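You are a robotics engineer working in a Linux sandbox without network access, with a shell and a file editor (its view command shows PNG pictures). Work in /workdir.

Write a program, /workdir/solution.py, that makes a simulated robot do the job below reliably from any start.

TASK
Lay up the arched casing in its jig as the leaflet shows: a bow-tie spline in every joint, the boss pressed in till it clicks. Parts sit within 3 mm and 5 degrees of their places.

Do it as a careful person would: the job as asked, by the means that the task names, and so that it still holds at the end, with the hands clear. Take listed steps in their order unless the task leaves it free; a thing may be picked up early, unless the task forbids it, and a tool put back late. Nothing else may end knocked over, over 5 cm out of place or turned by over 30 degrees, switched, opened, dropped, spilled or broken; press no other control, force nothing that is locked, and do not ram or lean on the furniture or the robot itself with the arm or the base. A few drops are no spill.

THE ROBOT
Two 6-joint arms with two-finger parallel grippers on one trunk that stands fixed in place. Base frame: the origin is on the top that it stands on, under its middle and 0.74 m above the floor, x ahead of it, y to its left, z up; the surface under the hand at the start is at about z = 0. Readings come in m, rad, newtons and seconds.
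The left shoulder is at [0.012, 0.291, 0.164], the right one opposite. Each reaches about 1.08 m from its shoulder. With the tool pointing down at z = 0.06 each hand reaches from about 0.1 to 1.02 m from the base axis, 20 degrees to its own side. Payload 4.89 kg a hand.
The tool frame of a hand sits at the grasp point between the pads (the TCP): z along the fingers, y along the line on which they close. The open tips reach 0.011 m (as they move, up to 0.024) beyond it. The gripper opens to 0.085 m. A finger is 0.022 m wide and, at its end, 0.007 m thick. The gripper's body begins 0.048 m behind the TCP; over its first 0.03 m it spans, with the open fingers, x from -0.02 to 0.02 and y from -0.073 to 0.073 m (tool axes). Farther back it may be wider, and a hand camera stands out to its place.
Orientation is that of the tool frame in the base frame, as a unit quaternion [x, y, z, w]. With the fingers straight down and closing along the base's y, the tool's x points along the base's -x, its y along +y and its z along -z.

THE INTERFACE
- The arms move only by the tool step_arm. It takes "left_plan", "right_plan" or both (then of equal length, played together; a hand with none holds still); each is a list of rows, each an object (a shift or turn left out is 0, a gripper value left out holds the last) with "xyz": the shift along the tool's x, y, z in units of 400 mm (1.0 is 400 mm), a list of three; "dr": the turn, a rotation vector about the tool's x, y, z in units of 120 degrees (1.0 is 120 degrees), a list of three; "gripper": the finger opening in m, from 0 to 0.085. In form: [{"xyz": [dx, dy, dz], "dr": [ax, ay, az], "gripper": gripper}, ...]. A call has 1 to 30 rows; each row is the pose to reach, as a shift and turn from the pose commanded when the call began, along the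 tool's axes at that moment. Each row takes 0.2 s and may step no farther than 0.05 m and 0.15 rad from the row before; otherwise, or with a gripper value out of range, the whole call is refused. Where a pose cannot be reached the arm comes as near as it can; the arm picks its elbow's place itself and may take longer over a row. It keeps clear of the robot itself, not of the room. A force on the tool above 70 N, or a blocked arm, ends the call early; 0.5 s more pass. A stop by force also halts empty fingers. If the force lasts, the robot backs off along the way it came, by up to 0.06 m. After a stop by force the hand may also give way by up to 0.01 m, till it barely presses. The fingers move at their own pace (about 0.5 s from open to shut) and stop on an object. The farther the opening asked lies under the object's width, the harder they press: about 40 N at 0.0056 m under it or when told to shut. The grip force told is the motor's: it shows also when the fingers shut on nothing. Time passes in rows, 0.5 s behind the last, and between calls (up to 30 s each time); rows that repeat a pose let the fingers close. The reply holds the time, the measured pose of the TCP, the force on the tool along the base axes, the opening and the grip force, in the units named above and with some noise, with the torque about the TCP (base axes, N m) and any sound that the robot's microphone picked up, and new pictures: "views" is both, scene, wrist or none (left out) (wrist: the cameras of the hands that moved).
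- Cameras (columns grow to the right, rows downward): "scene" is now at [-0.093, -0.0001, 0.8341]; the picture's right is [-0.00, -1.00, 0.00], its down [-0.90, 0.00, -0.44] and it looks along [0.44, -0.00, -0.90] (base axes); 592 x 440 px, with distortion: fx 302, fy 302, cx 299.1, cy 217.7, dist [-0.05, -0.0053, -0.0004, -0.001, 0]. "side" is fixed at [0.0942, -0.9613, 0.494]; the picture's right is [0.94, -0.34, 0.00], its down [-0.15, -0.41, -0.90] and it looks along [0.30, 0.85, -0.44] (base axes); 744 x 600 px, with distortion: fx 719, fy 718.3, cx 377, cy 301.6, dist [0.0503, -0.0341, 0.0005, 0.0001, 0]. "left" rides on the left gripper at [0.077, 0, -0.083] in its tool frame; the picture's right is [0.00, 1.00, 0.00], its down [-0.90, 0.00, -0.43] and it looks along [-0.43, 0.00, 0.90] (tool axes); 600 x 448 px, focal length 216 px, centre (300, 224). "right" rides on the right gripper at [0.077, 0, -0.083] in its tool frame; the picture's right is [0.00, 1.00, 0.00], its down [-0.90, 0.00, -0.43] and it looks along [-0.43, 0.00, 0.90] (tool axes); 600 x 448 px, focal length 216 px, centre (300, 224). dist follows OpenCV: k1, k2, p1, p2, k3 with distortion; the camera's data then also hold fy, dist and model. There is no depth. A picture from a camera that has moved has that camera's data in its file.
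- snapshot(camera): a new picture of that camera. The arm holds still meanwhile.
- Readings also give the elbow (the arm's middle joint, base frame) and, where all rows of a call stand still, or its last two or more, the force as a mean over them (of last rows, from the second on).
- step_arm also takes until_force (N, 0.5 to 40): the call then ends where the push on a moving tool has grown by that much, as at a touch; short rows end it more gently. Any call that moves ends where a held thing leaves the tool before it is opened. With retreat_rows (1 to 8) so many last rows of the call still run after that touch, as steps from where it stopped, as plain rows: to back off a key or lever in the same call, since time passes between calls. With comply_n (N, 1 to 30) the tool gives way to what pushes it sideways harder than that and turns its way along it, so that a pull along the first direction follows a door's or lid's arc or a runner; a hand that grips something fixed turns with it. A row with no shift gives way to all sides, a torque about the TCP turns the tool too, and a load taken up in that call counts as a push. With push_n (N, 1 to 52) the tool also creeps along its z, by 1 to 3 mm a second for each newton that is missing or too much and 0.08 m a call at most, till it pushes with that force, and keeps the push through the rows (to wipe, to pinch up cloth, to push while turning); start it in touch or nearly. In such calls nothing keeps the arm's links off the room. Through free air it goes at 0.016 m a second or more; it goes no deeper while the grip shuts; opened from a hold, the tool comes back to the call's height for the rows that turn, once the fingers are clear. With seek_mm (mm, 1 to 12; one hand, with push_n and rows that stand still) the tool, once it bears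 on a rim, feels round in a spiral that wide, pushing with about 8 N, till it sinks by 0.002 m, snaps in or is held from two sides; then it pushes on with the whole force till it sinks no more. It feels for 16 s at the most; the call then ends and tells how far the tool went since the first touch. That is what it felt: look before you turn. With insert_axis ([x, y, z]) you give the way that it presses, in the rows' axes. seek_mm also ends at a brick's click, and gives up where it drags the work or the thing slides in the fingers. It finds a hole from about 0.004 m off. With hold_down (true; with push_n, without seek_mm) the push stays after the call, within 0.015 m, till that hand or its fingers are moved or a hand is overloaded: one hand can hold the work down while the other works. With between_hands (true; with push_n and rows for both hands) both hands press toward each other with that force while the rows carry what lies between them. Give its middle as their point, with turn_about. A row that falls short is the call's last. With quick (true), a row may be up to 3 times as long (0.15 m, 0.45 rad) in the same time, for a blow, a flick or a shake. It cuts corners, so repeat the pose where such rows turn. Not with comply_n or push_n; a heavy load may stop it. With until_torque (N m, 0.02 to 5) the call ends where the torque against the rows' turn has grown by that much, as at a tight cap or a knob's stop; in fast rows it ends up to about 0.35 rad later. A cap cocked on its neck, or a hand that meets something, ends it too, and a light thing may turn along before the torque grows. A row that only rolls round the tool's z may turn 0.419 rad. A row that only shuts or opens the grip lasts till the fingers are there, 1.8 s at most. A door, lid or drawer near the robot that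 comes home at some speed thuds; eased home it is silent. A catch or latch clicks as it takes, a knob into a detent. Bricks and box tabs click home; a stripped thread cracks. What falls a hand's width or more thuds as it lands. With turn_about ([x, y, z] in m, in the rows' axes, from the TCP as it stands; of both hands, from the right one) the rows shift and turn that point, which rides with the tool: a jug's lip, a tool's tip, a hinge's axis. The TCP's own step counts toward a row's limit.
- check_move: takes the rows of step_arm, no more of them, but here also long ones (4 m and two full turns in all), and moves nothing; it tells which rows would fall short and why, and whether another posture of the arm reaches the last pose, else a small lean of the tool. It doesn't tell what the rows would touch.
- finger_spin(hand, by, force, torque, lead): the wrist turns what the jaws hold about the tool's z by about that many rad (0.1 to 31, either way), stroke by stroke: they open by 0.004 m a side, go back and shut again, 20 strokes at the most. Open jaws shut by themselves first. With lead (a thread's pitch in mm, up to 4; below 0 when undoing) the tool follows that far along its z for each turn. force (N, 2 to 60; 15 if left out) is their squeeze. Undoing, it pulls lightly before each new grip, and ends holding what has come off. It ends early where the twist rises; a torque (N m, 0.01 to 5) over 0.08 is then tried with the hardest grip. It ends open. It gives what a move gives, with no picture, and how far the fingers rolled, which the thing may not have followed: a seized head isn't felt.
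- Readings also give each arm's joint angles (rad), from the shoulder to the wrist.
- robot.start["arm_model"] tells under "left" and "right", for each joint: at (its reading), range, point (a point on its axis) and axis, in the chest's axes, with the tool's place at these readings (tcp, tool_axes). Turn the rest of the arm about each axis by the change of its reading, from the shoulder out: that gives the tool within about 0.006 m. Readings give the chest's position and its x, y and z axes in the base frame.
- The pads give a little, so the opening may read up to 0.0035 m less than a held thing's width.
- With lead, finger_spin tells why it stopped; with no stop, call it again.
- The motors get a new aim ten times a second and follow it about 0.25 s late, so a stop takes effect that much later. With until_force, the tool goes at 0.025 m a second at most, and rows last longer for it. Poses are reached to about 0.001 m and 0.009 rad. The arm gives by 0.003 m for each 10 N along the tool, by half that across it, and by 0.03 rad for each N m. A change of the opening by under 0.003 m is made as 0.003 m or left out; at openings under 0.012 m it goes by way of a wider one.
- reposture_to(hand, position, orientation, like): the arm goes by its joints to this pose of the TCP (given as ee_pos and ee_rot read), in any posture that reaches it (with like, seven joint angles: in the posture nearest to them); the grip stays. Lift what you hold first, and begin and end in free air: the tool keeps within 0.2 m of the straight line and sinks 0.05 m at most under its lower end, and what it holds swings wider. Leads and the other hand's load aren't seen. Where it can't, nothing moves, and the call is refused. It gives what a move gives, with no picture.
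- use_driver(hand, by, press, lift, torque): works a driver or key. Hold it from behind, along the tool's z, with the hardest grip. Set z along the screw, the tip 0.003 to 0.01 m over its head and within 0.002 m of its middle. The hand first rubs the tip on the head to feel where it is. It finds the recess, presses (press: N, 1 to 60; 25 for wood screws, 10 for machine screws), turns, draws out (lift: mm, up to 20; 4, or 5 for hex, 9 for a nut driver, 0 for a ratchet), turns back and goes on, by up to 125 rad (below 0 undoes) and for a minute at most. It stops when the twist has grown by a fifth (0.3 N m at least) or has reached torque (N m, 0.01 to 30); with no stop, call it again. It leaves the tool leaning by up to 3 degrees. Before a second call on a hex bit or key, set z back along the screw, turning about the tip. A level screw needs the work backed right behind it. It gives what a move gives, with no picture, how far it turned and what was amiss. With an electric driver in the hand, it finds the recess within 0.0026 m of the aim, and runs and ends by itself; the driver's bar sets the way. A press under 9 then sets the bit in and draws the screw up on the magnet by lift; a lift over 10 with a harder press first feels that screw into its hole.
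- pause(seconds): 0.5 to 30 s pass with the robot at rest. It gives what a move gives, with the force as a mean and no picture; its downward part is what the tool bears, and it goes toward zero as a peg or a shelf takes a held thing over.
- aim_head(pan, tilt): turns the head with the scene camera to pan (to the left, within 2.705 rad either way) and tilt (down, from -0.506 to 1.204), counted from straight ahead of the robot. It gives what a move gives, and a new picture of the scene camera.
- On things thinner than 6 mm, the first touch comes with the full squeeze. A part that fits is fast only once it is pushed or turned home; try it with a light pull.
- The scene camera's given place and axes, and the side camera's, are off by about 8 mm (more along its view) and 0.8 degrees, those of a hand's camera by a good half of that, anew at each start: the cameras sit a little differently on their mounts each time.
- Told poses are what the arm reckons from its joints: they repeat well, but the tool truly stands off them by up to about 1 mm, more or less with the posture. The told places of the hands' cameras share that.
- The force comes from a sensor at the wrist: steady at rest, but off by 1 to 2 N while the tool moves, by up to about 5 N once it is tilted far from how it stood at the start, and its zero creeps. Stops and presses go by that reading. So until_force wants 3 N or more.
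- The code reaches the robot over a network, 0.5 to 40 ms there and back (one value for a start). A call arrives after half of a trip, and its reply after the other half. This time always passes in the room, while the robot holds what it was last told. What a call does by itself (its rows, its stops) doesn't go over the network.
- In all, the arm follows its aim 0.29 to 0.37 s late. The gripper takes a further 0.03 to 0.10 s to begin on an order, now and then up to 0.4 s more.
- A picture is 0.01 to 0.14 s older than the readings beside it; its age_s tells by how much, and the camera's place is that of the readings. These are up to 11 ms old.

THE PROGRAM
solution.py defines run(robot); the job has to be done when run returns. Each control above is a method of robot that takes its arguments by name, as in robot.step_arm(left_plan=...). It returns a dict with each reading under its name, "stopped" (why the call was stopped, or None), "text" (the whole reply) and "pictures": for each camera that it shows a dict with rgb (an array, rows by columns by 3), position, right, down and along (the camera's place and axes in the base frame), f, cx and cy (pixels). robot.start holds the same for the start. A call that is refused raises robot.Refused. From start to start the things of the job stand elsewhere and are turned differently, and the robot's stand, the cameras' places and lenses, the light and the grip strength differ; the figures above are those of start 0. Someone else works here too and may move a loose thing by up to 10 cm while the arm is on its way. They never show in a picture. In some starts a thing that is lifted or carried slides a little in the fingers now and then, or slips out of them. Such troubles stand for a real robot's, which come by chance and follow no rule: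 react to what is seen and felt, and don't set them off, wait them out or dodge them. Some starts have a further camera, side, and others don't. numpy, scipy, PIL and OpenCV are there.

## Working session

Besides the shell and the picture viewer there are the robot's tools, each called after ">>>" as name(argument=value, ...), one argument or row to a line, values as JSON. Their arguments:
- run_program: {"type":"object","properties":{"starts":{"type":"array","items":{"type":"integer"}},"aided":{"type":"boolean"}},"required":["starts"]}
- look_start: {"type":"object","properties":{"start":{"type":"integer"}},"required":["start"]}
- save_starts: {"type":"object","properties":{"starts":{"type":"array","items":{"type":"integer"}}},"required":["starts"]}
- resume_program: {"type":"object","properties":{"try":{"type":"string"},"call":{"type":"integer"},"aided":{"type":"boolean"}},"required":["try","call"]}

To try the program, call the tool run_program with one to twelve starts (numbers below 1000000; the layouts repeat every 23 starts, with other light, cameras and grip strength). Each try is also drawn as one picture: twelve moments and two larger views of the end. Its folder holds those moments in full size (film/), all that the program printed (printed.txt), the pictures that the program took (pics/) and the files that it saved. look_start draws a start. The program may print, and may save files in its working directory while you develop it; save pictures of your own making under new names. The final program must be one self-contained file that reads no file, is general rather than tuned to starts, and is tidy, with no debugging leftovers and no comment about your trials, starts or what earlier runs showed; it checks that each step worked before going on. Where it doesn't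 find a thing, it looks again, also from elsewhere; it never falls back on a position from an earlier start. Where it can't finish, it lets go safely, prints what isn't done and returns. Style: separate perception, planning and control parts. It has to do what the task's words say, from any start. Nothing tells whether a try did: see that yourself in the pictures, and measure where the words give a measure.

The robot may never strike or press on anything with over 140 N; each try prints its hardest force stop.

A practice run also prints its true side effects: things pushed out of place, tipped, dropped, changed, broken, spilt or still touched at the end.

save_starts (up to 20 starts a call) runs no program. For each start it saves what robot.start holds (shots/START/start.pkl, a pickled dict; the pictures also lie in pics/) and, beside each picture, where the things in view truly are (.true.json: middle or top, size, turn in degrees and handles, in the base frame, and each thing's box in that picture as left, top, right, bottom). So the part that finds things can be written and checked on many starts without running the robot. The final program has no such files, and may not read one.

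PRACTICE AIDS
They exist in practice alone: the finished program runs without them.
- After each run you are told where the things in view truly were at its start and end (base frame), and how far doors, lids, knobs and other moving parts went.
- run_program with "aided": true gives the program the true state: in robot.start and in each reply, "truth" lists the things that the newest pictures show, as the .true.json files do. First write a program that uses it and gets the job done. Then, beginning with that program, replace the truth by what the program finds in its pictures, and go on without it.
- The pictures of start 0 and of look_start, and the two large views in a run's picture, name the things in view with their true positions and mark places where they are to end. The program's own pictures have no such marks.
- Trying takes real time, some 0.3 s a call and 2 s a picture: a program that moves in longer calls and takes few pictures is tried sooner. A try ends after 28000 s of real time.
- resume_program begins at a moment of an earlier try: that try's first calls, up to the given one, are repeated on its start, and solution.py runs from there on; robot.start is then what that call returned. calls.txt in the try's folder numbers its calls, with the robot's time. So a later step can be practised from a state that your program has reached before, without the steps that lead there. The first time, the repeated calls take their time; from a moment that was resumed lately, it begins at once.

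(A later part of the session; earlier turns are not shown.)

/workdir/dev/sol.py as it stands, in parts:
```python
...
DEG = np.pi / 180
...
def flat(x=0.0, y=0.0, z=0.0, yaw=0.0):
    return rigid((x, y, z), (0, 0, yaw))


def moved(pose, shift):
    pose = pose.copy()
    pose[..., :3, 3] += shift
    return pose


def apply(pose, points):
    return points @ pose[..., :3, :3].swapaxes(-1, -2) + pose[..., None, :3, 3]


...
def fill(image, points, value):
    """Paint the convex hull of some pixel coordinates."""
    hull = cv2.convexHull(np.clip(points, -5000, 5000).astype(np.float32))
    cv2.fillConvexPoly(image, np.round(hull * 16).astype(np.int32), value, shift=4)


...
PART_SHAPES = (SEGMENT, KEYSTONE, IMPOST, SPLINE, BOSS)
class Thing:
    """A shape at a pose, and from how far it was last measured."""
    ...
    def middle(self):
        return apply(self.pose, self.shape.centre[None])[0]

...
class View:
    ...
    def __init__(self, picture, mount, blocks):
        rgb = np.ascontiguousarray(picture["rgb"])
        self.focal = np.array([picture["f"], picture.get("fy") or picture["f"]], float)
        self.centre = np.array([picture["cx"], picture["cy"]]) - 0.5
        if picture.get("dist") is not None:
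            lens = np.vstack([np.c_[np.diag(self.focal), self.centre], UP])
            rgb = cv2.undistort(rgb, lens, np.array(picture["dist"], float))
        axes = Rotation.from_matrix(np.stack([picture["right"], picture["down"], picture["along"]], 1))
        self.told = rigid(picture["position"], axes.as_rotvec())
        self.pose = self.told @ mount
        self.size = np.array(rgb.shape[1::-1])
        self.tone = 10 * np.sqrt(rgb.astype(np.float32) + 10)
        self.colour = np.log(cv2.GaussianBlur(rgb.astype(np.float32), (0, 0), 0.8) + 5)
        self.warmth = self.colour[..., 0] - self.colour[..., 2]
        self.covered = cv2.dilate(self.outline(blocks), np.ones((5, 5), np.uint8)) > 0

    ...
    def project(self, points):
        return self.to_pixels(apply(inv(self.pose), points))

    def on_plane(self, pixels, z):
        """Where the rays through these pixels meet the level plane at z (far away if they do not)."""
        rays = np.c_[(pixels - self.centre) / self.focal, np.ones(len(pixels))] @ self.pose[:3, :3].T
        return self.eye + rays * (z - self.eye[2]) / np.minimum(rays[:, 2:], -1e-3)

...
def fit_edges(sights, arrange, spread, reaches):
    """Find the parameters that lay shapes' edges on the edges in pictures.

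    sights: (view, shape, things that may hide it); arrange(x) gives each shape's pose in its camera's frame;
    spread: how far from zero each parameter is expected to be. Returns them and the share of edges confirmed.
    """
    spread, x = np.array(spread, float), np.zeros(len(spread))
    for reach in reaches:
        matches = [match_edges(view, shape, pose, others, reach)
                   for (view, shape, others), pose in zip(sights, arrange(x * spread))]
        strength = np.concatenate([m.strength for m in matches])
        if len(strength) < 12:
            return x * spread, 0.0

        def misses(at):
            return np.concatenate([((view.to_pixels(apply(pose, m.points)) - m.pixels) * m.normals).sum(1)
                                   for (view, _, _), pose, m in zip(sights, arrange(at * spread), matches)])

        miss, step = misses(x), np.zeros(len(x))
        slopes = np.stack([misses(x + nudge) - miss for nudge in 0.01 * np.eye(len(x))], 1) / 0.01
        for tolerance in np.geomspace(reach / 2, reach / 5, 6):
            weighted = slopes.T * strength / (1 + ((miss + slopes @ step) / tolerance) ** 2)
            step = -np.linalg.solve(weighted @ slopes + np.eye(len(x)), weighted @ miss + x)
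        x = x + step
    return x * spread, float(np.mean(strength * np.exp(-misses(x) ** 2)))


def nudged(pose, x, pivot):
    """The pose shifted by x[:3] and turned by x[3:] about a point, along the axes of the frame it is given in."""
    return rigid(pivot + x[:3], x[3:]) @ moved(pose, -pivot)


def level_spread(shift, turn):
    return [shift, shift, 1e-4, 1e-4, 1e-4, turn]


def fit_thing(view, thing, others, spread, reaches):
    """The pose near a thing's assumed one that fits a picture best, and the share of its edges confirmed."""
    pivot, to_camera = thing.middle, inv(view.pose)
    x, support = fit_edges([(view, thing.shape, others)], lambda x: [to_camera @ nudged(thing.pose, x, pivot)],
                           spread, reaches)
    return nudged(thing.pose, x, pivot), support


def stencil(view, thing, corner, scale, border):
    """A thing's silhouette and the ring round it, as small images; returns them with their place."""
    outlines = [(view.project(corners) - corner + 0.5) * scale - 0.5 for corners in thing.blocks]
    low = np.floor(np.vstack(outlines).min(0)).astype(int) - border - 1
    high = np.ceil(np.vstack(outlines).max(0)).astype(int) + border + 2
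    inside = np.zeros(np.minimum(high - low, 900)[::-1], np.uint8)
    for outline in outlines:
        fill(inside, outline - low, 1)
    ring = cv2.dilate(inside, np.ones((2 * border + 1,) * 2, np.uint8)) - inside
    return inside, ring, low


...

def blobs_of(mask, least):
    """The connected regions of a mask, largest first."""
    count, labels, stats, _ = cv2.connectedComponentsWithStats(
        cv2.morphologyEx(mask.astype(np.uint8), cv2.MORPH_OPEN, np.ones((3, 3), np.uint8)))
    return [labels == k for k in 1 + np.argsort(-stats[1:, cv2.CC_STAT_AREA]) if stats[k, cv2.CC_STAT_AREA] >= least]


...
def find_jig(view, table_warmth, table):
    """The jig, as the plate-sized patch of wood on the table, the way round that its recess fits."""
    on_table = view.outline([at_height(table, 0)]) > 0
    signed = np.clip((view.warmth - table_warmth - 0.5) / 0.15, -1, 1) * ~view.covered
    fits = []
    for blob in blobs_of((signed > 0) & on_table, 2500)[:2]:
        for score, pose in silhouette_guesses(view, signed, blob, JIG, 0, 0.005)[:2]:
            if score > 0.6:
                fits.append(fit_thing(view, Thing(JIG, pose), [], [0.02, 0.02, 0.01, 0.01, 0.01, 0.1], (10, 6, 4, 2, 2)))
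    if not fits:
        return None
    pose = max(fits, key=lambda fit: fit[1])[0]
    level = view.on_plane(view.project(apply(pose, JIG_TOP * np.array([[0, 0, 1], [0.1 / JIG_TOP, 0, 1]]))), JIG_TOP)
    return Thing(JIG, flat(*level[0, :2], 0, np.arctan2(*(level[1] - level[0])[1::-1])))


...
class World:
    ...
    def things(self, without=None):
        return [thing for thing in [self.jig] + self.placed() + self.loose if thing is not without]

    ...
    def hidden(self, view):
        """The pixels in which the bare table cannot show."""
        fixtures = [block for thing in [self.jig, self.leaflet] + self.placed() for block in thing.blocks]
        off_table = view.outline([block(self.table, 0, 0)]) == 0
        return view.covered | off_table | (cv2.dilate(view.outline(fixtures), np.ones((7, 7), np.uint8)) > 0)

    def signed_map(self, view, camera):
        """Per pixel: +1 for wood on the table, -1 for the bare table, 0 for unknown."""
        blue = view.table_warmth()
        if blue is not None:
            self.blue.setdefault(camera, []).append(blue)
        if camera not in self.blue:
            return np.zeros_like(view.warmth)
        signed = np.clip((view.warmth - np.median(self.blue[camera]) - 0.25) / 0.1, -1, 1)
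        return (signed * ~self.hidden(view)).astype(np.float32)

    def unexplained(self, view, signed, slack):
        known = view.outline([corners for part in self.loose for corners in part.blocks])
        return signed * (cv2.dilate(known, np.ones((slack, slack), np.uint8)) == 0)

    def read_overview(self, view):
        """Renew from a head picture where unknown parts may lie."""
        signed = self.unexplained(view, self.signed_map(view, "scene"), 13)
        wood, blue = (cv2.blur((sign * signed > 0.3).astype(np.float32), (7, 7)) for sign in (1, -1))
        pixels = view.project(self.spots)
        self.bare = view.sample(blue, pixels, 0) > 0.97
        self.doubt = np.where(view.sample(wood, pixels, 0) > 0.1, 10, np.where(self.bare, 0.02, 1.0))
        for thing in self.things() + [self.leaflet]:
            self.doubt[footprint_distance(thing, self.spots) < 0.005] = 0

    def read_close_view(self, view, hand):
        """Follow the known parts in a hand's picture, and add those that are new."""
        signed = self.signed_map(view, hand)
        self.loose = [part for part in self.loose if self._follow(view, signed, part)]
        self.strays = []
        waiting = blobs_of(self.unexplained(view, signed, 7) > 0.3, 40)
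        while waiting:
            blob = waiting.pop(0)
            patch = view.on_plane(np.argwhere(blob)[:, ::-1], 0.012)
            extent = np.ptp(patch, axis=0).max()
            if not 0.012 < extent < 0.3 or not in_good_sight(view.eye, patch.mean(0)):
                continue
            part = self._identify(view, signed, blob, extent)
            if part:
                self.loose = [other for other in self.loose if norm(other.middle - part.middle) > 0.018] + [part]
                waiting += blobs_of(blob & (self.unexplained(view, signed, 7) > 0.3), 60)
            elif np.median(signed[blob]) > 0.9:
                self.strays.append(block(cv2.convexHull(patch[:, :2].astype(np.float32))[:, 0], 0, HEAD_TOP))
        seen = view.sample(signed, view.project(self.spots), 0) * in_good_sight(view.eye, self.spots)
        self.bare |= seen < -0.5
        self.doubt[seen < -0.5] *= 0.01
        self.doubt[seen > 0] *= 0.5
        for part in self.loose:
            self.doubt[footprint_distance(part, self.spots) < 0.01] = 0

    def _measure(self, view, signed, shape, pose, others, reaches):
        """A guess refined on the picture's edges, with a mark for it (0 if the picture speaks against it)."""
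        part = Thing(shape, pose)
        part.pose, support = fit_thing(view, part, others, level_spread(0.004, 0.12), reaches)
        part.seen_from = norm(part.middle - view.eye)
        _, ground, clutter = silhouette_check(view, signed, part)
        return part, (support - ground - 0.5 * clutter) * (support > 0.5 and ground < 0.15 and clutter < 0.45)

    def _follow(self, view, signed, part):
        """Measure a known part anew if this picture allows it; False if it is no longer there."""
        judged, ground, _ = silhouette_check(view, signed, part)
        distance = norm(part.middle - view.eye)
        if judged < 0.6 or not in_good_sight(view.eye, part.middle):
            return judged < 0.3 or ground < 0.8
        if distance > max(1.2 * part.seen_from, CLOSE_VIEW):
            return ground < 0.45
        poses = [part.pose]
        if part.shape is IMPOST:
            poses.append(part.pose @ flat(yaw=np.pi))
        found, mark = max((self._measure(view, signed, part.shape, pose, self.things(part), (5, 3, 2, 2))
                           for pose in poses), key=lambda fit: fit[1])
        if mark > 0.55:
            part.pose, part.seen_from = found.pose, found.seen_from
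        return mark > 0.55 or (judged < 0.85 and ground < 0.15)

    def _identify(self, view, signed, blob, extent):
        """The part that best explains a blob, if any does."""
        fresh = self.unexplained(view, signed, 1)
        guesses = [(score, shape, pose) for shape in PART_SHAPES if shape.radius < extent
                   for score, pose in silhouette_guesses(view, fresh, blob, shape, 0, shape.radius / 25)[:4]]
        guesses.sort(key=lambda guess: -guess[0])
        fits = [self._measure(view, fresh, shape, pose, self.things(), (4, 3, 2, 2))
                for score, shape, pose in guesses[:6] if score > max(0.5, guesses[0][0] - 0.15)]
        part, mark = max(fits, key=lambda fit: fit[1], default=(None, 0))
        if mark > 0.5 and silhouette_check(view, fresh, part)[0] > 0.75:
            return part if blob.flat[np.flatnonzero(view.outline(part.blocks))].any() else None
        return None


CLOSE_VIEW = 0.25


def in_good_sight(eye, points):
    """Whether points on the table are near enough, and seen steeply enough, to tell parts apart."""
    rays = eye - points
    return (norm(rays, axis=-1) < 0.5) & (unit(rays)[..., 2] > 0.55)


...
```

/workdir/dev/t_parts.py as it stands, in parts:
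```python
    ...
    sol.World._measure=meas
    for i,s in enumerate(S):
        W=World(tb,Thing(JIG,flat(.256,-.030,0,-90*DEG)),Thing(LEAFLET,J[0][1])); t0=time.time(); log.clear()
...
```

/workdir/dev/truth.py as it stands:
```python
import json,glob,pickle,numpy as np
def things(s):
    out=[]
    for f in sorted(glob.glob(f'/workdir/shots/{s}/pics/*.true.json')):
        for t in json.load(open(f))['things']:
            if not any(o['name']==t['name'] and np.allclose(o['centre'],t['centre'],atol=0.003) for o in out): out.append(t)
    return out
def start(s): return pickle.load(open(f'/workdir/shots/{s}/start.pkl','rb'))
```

View /workdir/view/a.png

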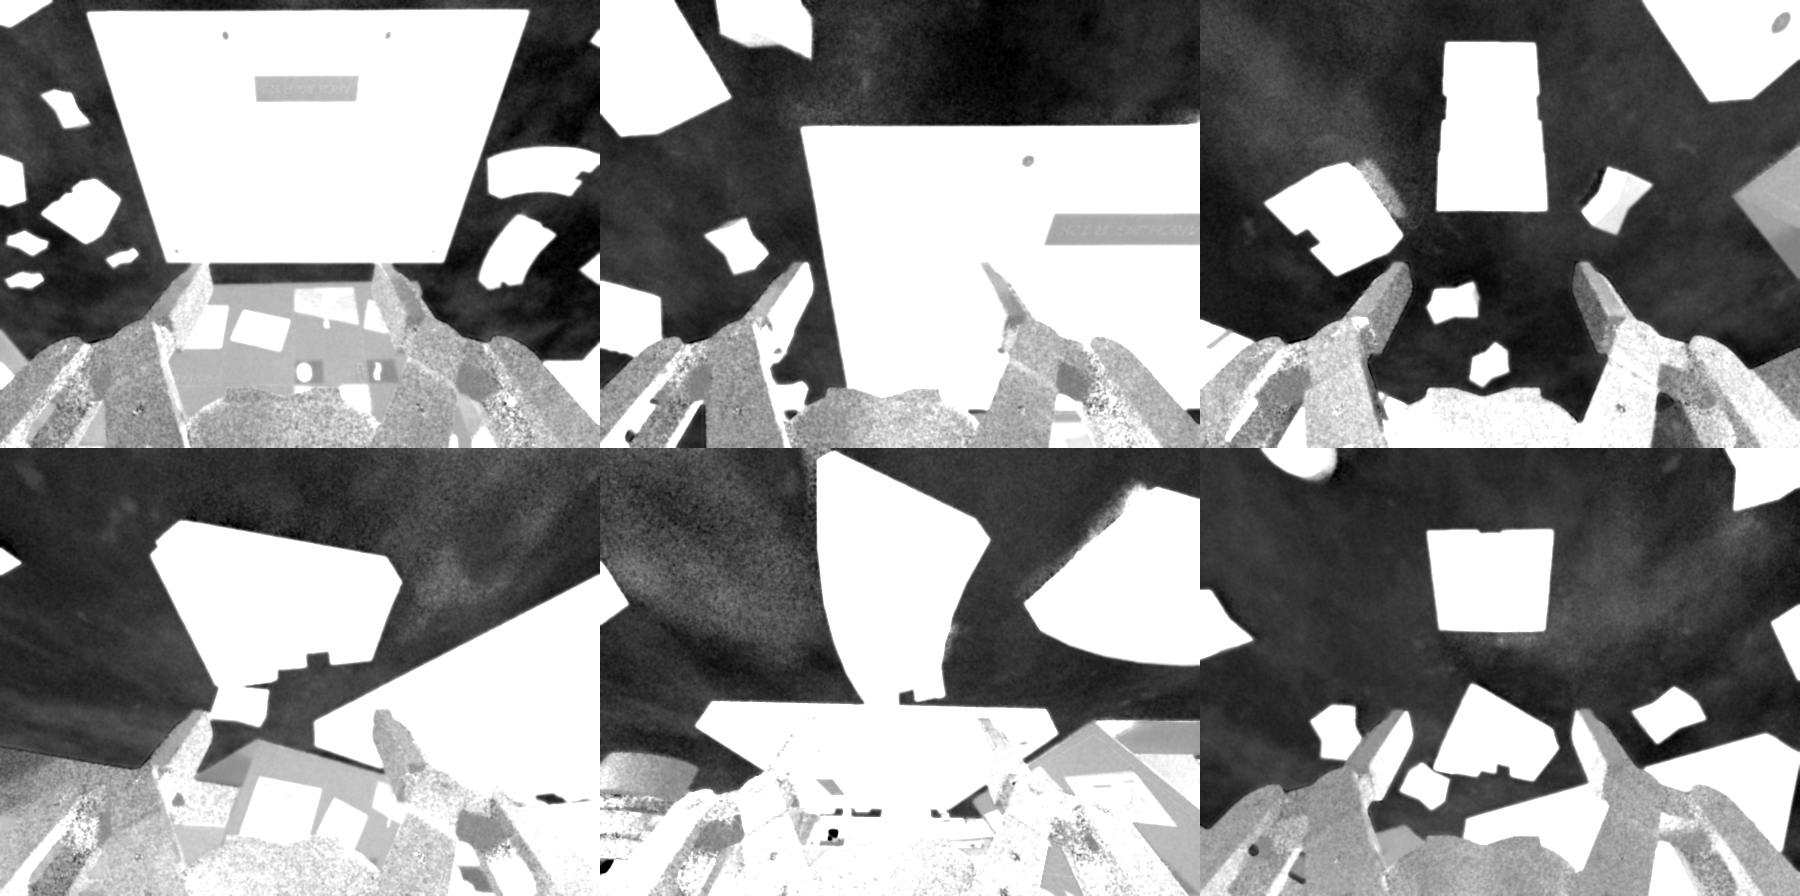

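```bash
cd /workdir/src; python - <<'E'
s=open('30_vision.py').read()
a=s.index('def stencil('); b=s.index('def blobs_of(')
s=s[:a]+'''def grown(mask, pixels):
    """A mask widened by some pixels, or narrowed if they are negative."""
    change = cv2.dilate if pixels > 0 else cv2.erode
    return change(mask.astype(np.uint8), np.ones((2 * abs(pixels) + 1,) * 2, np.uint8)) > 0


def silhouette_guesses(view, signed, blob, shape, floor, cell):
    """Poses whose silhouettes match a blob in a map of thing (+1), ground (-1) and unknown (0), best first.

    The map and the silhouettes are compared on the level plane through the thing's middle.
    """
    level = floor + shape.centre[2]
    patch = view.on_plane(np.argwhere(blob)[:, ::-1], level)[:, :2]
    low, high = patch.min(0) - shape.radius - 0.02, patch.max(0) + shape.radius + 0.02
    grid = np.stack(np.meshgrid(np.arange(low[0], high[0], cell), np.arange(low[1], high[1], cell), [level]), -1)
    window = cv2.remap(signed.astype(np.float32), view.project(grid[:, :, 0]).astype(np.float32), None, cv2.INTER_LINEAR)
    guesses = []
    for rest in shape.rests:
        scored = []
        for yaw in np.arange(0, 2 * np.pi / (len(shape.turns) if rest is shape.rests[0] else 2) - 0.01, 7.5 * DEG):
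            thing = Thing(shape, flat(z=floor, yaw=yaw) @ rest)
            thing.pose = moved(thing.pose, np.r_[(low + high) / 2 - thing.middle[:2], 0])
            shadows = [view.on_plane(view.project(corners), level)[:, :2] / cell for corners in thing.blocks]
            corner = np.vstack(shadows).min(0) - 4
            size = np.ceil(np.vstack(shadows).max(0) + 5 - corner).astype(int)[::-1]
            if (size >= window.shape).any():
                continue
            inside = np.zeros(size, np.uint8)
            for shadow in shadows:
                fill(inside, shadow - corner, 1)
            ring, inside = grown(inside, 3) & (inside == 0), grown(inside, -1)
            template = (inside / inside.sum() - ring / ring.sum()).astype(np.float32) / 2
            _, score, _, best = cv2.minMaxLoc(cv2.matchTemplate(window, template, cv2.TM_CCORR))
            scored.append((score, moved(thing.pose, np.r_[low + (best - corner) * cell, 0])))
        scores = np.array([score for score, _ in scored])
        peaks = (scores >= np.roll(scores, 1)) & (scores >= np.roll(scores, -1))
        guesses += [guess for guess, peak in zip(scored, peaks) if peak]
    return sorted(guesses, key=lambda guess: -guess[0])


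def silhouette_check(view, signed, thing):
    """Of a thing's silhouette: the share that can be judged, the share of that which is ground,
    and the share of its surroundings that is something else than ground."""
    outline = view.outline(thing.blocks)
    within, around = signed[grown(outline, -1)], signed[grown(outline, 4) & ~grown(outline, 1)]
    if not within.any():
        return 0.0, 0.0, 0.0
    corners = view.project(np.vstack(thing.blocks))
    in_frame = min(1.0, outline.sum() / cv2.contourArea(cv2.convexHull(corners.astype(np.float32))) + 0.15)
    return in_frame * np.mean(within != 0), np.mean(within[within != 0] < 0), np.mean(around > 0)


'''+s[b:]
s=s.replace("self.covered = cv2.dilate(self.outline(blocks), np.ones((5, 5), np.uint8)) > 0","self.covered = grown(self.outline(blocks), 2)")
open('30_vision.py','w').write(s)
s=open('40_world.py').read()
s=s.replace("(cv2.dilate(view.outline(fixtures), np.ones((7, 7), np.uint8)) > 0)","grown(view.outline(fixtures), 3)")
s=s.replace("return signed * (cv2.dilate(known, np.ones((slack, slack), np.uint8)) == 0)","return signed * ~grown(known, slack)")
s=s.replace('self.signed_map(view, "scene"), 13)','self.signed_map(view, "scene"), 6)').replace("signed, 7)","signed, 3)")
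s=s.replace("        self.loose = [part for part in self.loose if self._follow(view, signed, part)]\n","        for part in list(self.loose):\n            self._follow(view, signed, part)\n")
s=s.replace("""            part = self._identify(view, signed, blob, extent)
""","""            part = self._identify(view, signed, blob, [shape for shape in PART_SHAPES if shape.radius < extent])
""")
a=s.index('    def _measure('); b=s.index('CLOSE_VIEW = ')
s=s[:a]+'''    def _follow(self, view, signed, part):
        """Measure a known part anew if this picture allows it, and forget it if it is no longer there."""
        judged, ground, _ = silhouette_check(view, signed, part)
        if judged < 0.6 or not in_good_sight(view.eye, part.middle):
            gone = judged > 0.3 and ground > 0.8
        elif norm(part.middle - view.eye) > max(1.2 * part.seen_from, CLOSE_VIEW):
            gone = ground > 0.45
        else:
            self.loose.remove(part)
            alike = [shape for shape in PART_SHAPES if 0.6 < shape.radius / part.shape.radius < 1.6]
            found = self._identify(view, signed, view.outline(part.blocks) > 0, alike, part)
            if found or (judged < 0.85 and ground < 0.15):
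                self.loose.append(found or part)
            return
        if gone:
            self.loose.remove(part)

    def _identify(self, view, signed, blob, shapes, expected=None):
        """The part that best explains a blob, if any does."""
        signed = self.unexplained(view, signed, 1)
        guesses = sorted(((score, shape, pose) for shape in shapes
                          for score, pose in silhouette_guesses(view, signed, blob, shape, 0, shape.radius / 25)[:4]),
                         key=lambda guess: -guess[0])
        parts = [Thing(shape, pose) for score, shape, pose in guesses[:6] if score > max(0.5, guesses[0][0] - 0.15)]
        best, best_mark = None, 0.45
        for part in parts + ([Thing(expected.shape, expected.pose)] if expected else []):
            part.pose, support = fit_thing(view, part, self.things(), level_spread(0.004, 0.12), (5, 3, 2, 2))
            part.seen_from = norm(part.middle - view.eye)
            judged, ground, clutter = silhouette_check(view, signed, part)
            mark = support - 2 * ground - 0.5 * clutter - 0.04 * (part.pose[2, 2] < 0.9)
            if mark > best_mark and judged > (0.5 if expected else 0.8) and blob[view.outline(part.blocks) > 0].any():
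                best, best_mark = part, mark
        return best


'''+s[b:]
open('40_world.py','w').write(s)
E
cd /workdir; cat src/[1-8]*.py > dev/sol.py; cd dev; python - <<'E'
s=open('t_parts.py').read()
a=s.index("    om=sol"); b=s.index("    for i,s in enum")
s=s[:a]+"    log=[]\n"+s[b:]
open('t_parts.py','w').write(s)
E
python t_parts.py; python t_scene.py | cut -d']' -f4- | head -8
```

```text
0 0.9 3 seg 1/0|seg 1/0|key 1/-0|spl 1/-0|spl 1/1
1 0.9 2 seg 2/0|seg 1/0|key 0/-0|spl 0/1|spl 0/2
2 1.0 3 seg 1/1|imp 1/-0|spl 1/-0|spl 526/-62
3 0.4 1 spl 1/1|spl 0/0
4 0.0 0 
5 0.2 0 seg 1/-0
6 0.5 0 key 0/-1|imp 1/-0|spl 1/-0|spl 0/-0 []
7 0.2 2  []
8 0.2 1 spl 1/0
9 0.0 0 
10 0.0 0 
11 0.0 0 
12 0.0 0 
13 0.1 1 
14 0.6 3 spl 1/0
15 0.7 2 imp 2/-0|spl 2/-0|spl 1/1|spl 2/1|spl 54/3
16 1.4 3 seg 1/1|seg 1/0|key 1/-0|imp 1/-0|spl 2/0|spl 1/0|spl 1/-0
17 0.3 2 spl 1/-0
18 0.0 0 
19 0.2 1 spl 552/45 LYING
20 0.4 2  []
21 0.6 1 seg 0/0|seg 2/-1|seg 1/0
22 0.5 3 seg 65/-1
23 0.5 1 imp 0/-0|spl 1/-0|bos 1/13
24 1.0 6 imp 0/-0|key 1/-0|spl 4/-79 LYING
25 0.6 2 key 1/-1|spl 1/-0|spl 79/4
26 0.4 1 spl 79/4|bos 1/12
27 0.1 1 bos 1/-1
28 0.2 1 spl 1/-0
29 0.0 0 
30 0.1 1 
31 0.4 3 spl 0/-0
32 0.2 1 
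 (0.252, -0.02, -89.5) (-7.0, 11.0, 0.5) 0.1 0.5
 (0.253, -0.128, -89.6) (-7.0, 4.0, 0.0) 0.1 0.4
 (0.243, 0.068, -89.4) (-15.0, -2.0, 1.5) 0.3 0.4
 (0.255, 0.079, -89.6) (-5.0, 12.0, 0.0) 0.1 0.5
 (0.263, -0.142, -90.0) (10.0, -14.0, -1.0) 0.1 0.5
 (0.255, -0.026, -89.5) (-4.0, 6.0, 0.0) 0.1 0.4
 (0.237, 0.072, -90.1) (-20.0, 1.0, 1.0) 0.1 0.4
 (0.246, 0.065, -90.3) (-11.0, -4.0, -1.5) 0.1 0.4
```

```bash
cd /workdir/src; python - <<'E'
s=open('30_vision.py').read()
s=s.replace("np.mean(strength * np.exp(-misses(x) ** 2))","np.mean(strength * np.exp(-(2 * misses(x) / reaches[-1]) ** 2))")
s=s.replace('''def fit_thing(view, thing, others, spread, reaches):
    """The pose near a thing's assumed one that fits a picture best, and the share of its edges confirmed."""
    pivot, to_camera = thing.middle, inv(view.pose)
    x, support = fit_edges([(view, thing.shape, others)], lambda x: [to_camera @ nudged(thing.pose, x, pivot)],
                           spread, reaches)
''','''def search_reaches(view, point, slack):
    """Narrowing search distances in pixels, for edges near a point that may be off by slack."""
    pixel = apply(inv(view.pose), point[None])[0, 2] / view.focal[0]
    finest = np.clip(0.0013 / pixel, 2, 3.5)
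    reaches = np.geomspace(np.clip(slack / pixel, finest + 0.5, 16), finest, 3 + int(slack > 0.003))
    return np.r_[reaches, finest]


def fit_thing(view, thing, others, spread, slack):
    """The pose near a thing's assumed one that fits a picture best, and the share of its edges confirmed."""
    pivot, to_camera = thing.middle, inv(view.pose)
    x, support = fit_edges([(view, thing.shape, others)], lambda x: [to_camera @ nudged(thing.pose, x, pivot)],
                           spread, search_reaches(view, pivot, slack))
''')
s=s.replace("[0.02, 0.02, 0.01, 0.01, 0.01, 0.1], (10, 6, 4, 2, 2))","[0.02, 0.02, 0.01, 0.01, 0.01, 0.1], 0.03)")
s=s.replace('''    and the share of its surroundings that is something else than ground."""
    outline = view.outline(thing.blocks)
''','''    and the share of its surroundings that is something else than ground (unknown counting half)."""
    outline = view.outline(thing.blocks)
''')
s=s.replace("np.mean(around > 0)\n","np.mean(np.sign(around) + 1) / 2\n")
open('30_vision.py','w').write(s)
s=open('40_world.py').read()
s=s.replace("level_spread(0.004, 0.12), (5, 3, 2, 2))","level_spread(0.004, 0.12), 0.005)")
s=s.replace("""            if mark > best_mark and judged > (0.5 if expected else 0.8) and blob[view.outline(part.blocks) > 0].any():
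""","""            plain = judged > 0.5 if expected else judged > 0.85 and clutter < 0.15 + 3 * part.shape.radius
            if mark > best_mark and plain and blob[view.outline(part.blocks) > 0].any():
""")
open('40_world.py','w').write(s)
s=open('30_vision.py').read()
s=s.replace("""        return (signed""","XX") 
s=s.replace("""    in_frame = min(""","""    in_frame = min(""")
open('30_vision.py','w').write(s)
s=open('40_world.py').read()
s=s.replace("""        return view.covered | off_table | grown(view.outline(fixtures), 3)
""","""        off_table[[0, -1]] = off_table[:, [0, -1]] = True
        return view.covered | grown(off_table, 3) | grown(view.outline(fixtures), 3)
""")
open('40_world.py','w').write(s)
E
cd /workdir; cat src/[1-8]*.py > dev/sol.py; cd dev; python t_parts.py; python t_scene.py | cut -d']' -f4- | head -4
```

```text
0 1.0 2 seg 1/0|seg 1/0|key 1/-0|spl 1/-0|spl 1/1
1 0.9 2 seg 2/0|seg 1/0|key 0/-0|spl 0/1|spl 0/2
2 0.9 4 seg 1/1|spl 1/-0
3 0.4 2 spl 0/0
4 0.0 0 
5 0.2 0 seg 1/0
6 0.6 0 key 0/-1|imp 1/-0|spl 1/-0|spl 0/-0 []
7 0.2 0 key 1/-1 []
8 0.2 1 spl 1/0
9 0.0 0 
10 0.0 0 
11 0.0 0 
12 0.0 0 
13 0.1 1 
14 0.9 3 spl 1/0
15 0.8 3 imp 2/-0|spl 2/-0|spl 1/1|spl 2/1
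16 1.1 3 seg 1/1|seg 1/0|key 1/-0|imp 1/-0|spl 2/0|spl 1/0|spl 1/-0
17 0.2 2 spl 1/-0
18 0.0 0 
19 0.2 1 
20 0.5 1 seg 1/0 []
21 0.6 1 seg 0/0|seg 1/1|seg 1/0
22 0.6 3 seg 65/-1
23 0.3 1 imp 0/-0|spl 1/-0|bos 1/13
24 0.8 6 imp 0/-0|key 1/-0|spl 4/-55 LYING
25 0.6 2 key 1/-1|spl 1/-0|spl 79/4
26 0.2 0 spl 79/4|bos 1/12
27 0.1 1 bos 1/0
28 0.1 1 spl 1/-0
29 0.0 0 
30 0.0 1 
31 0.2 4 spl 0/-0
32 0.2 1 
 (0.252, -0.02, -89.5) (-7.0, 11.0, 0.5) 0.1 0.4
 (0.253, -0.128, -89.6) (-7.0, 4.0, 0.0) 0.1 0.4
 (0.243, 0.068, -89.4) (-15.0, -2.0, 1.5) 0.1 0.4
 (0.255, 0.079, -89.6) (-5.0, 12.0, 0.0) 0.1 0.4
```

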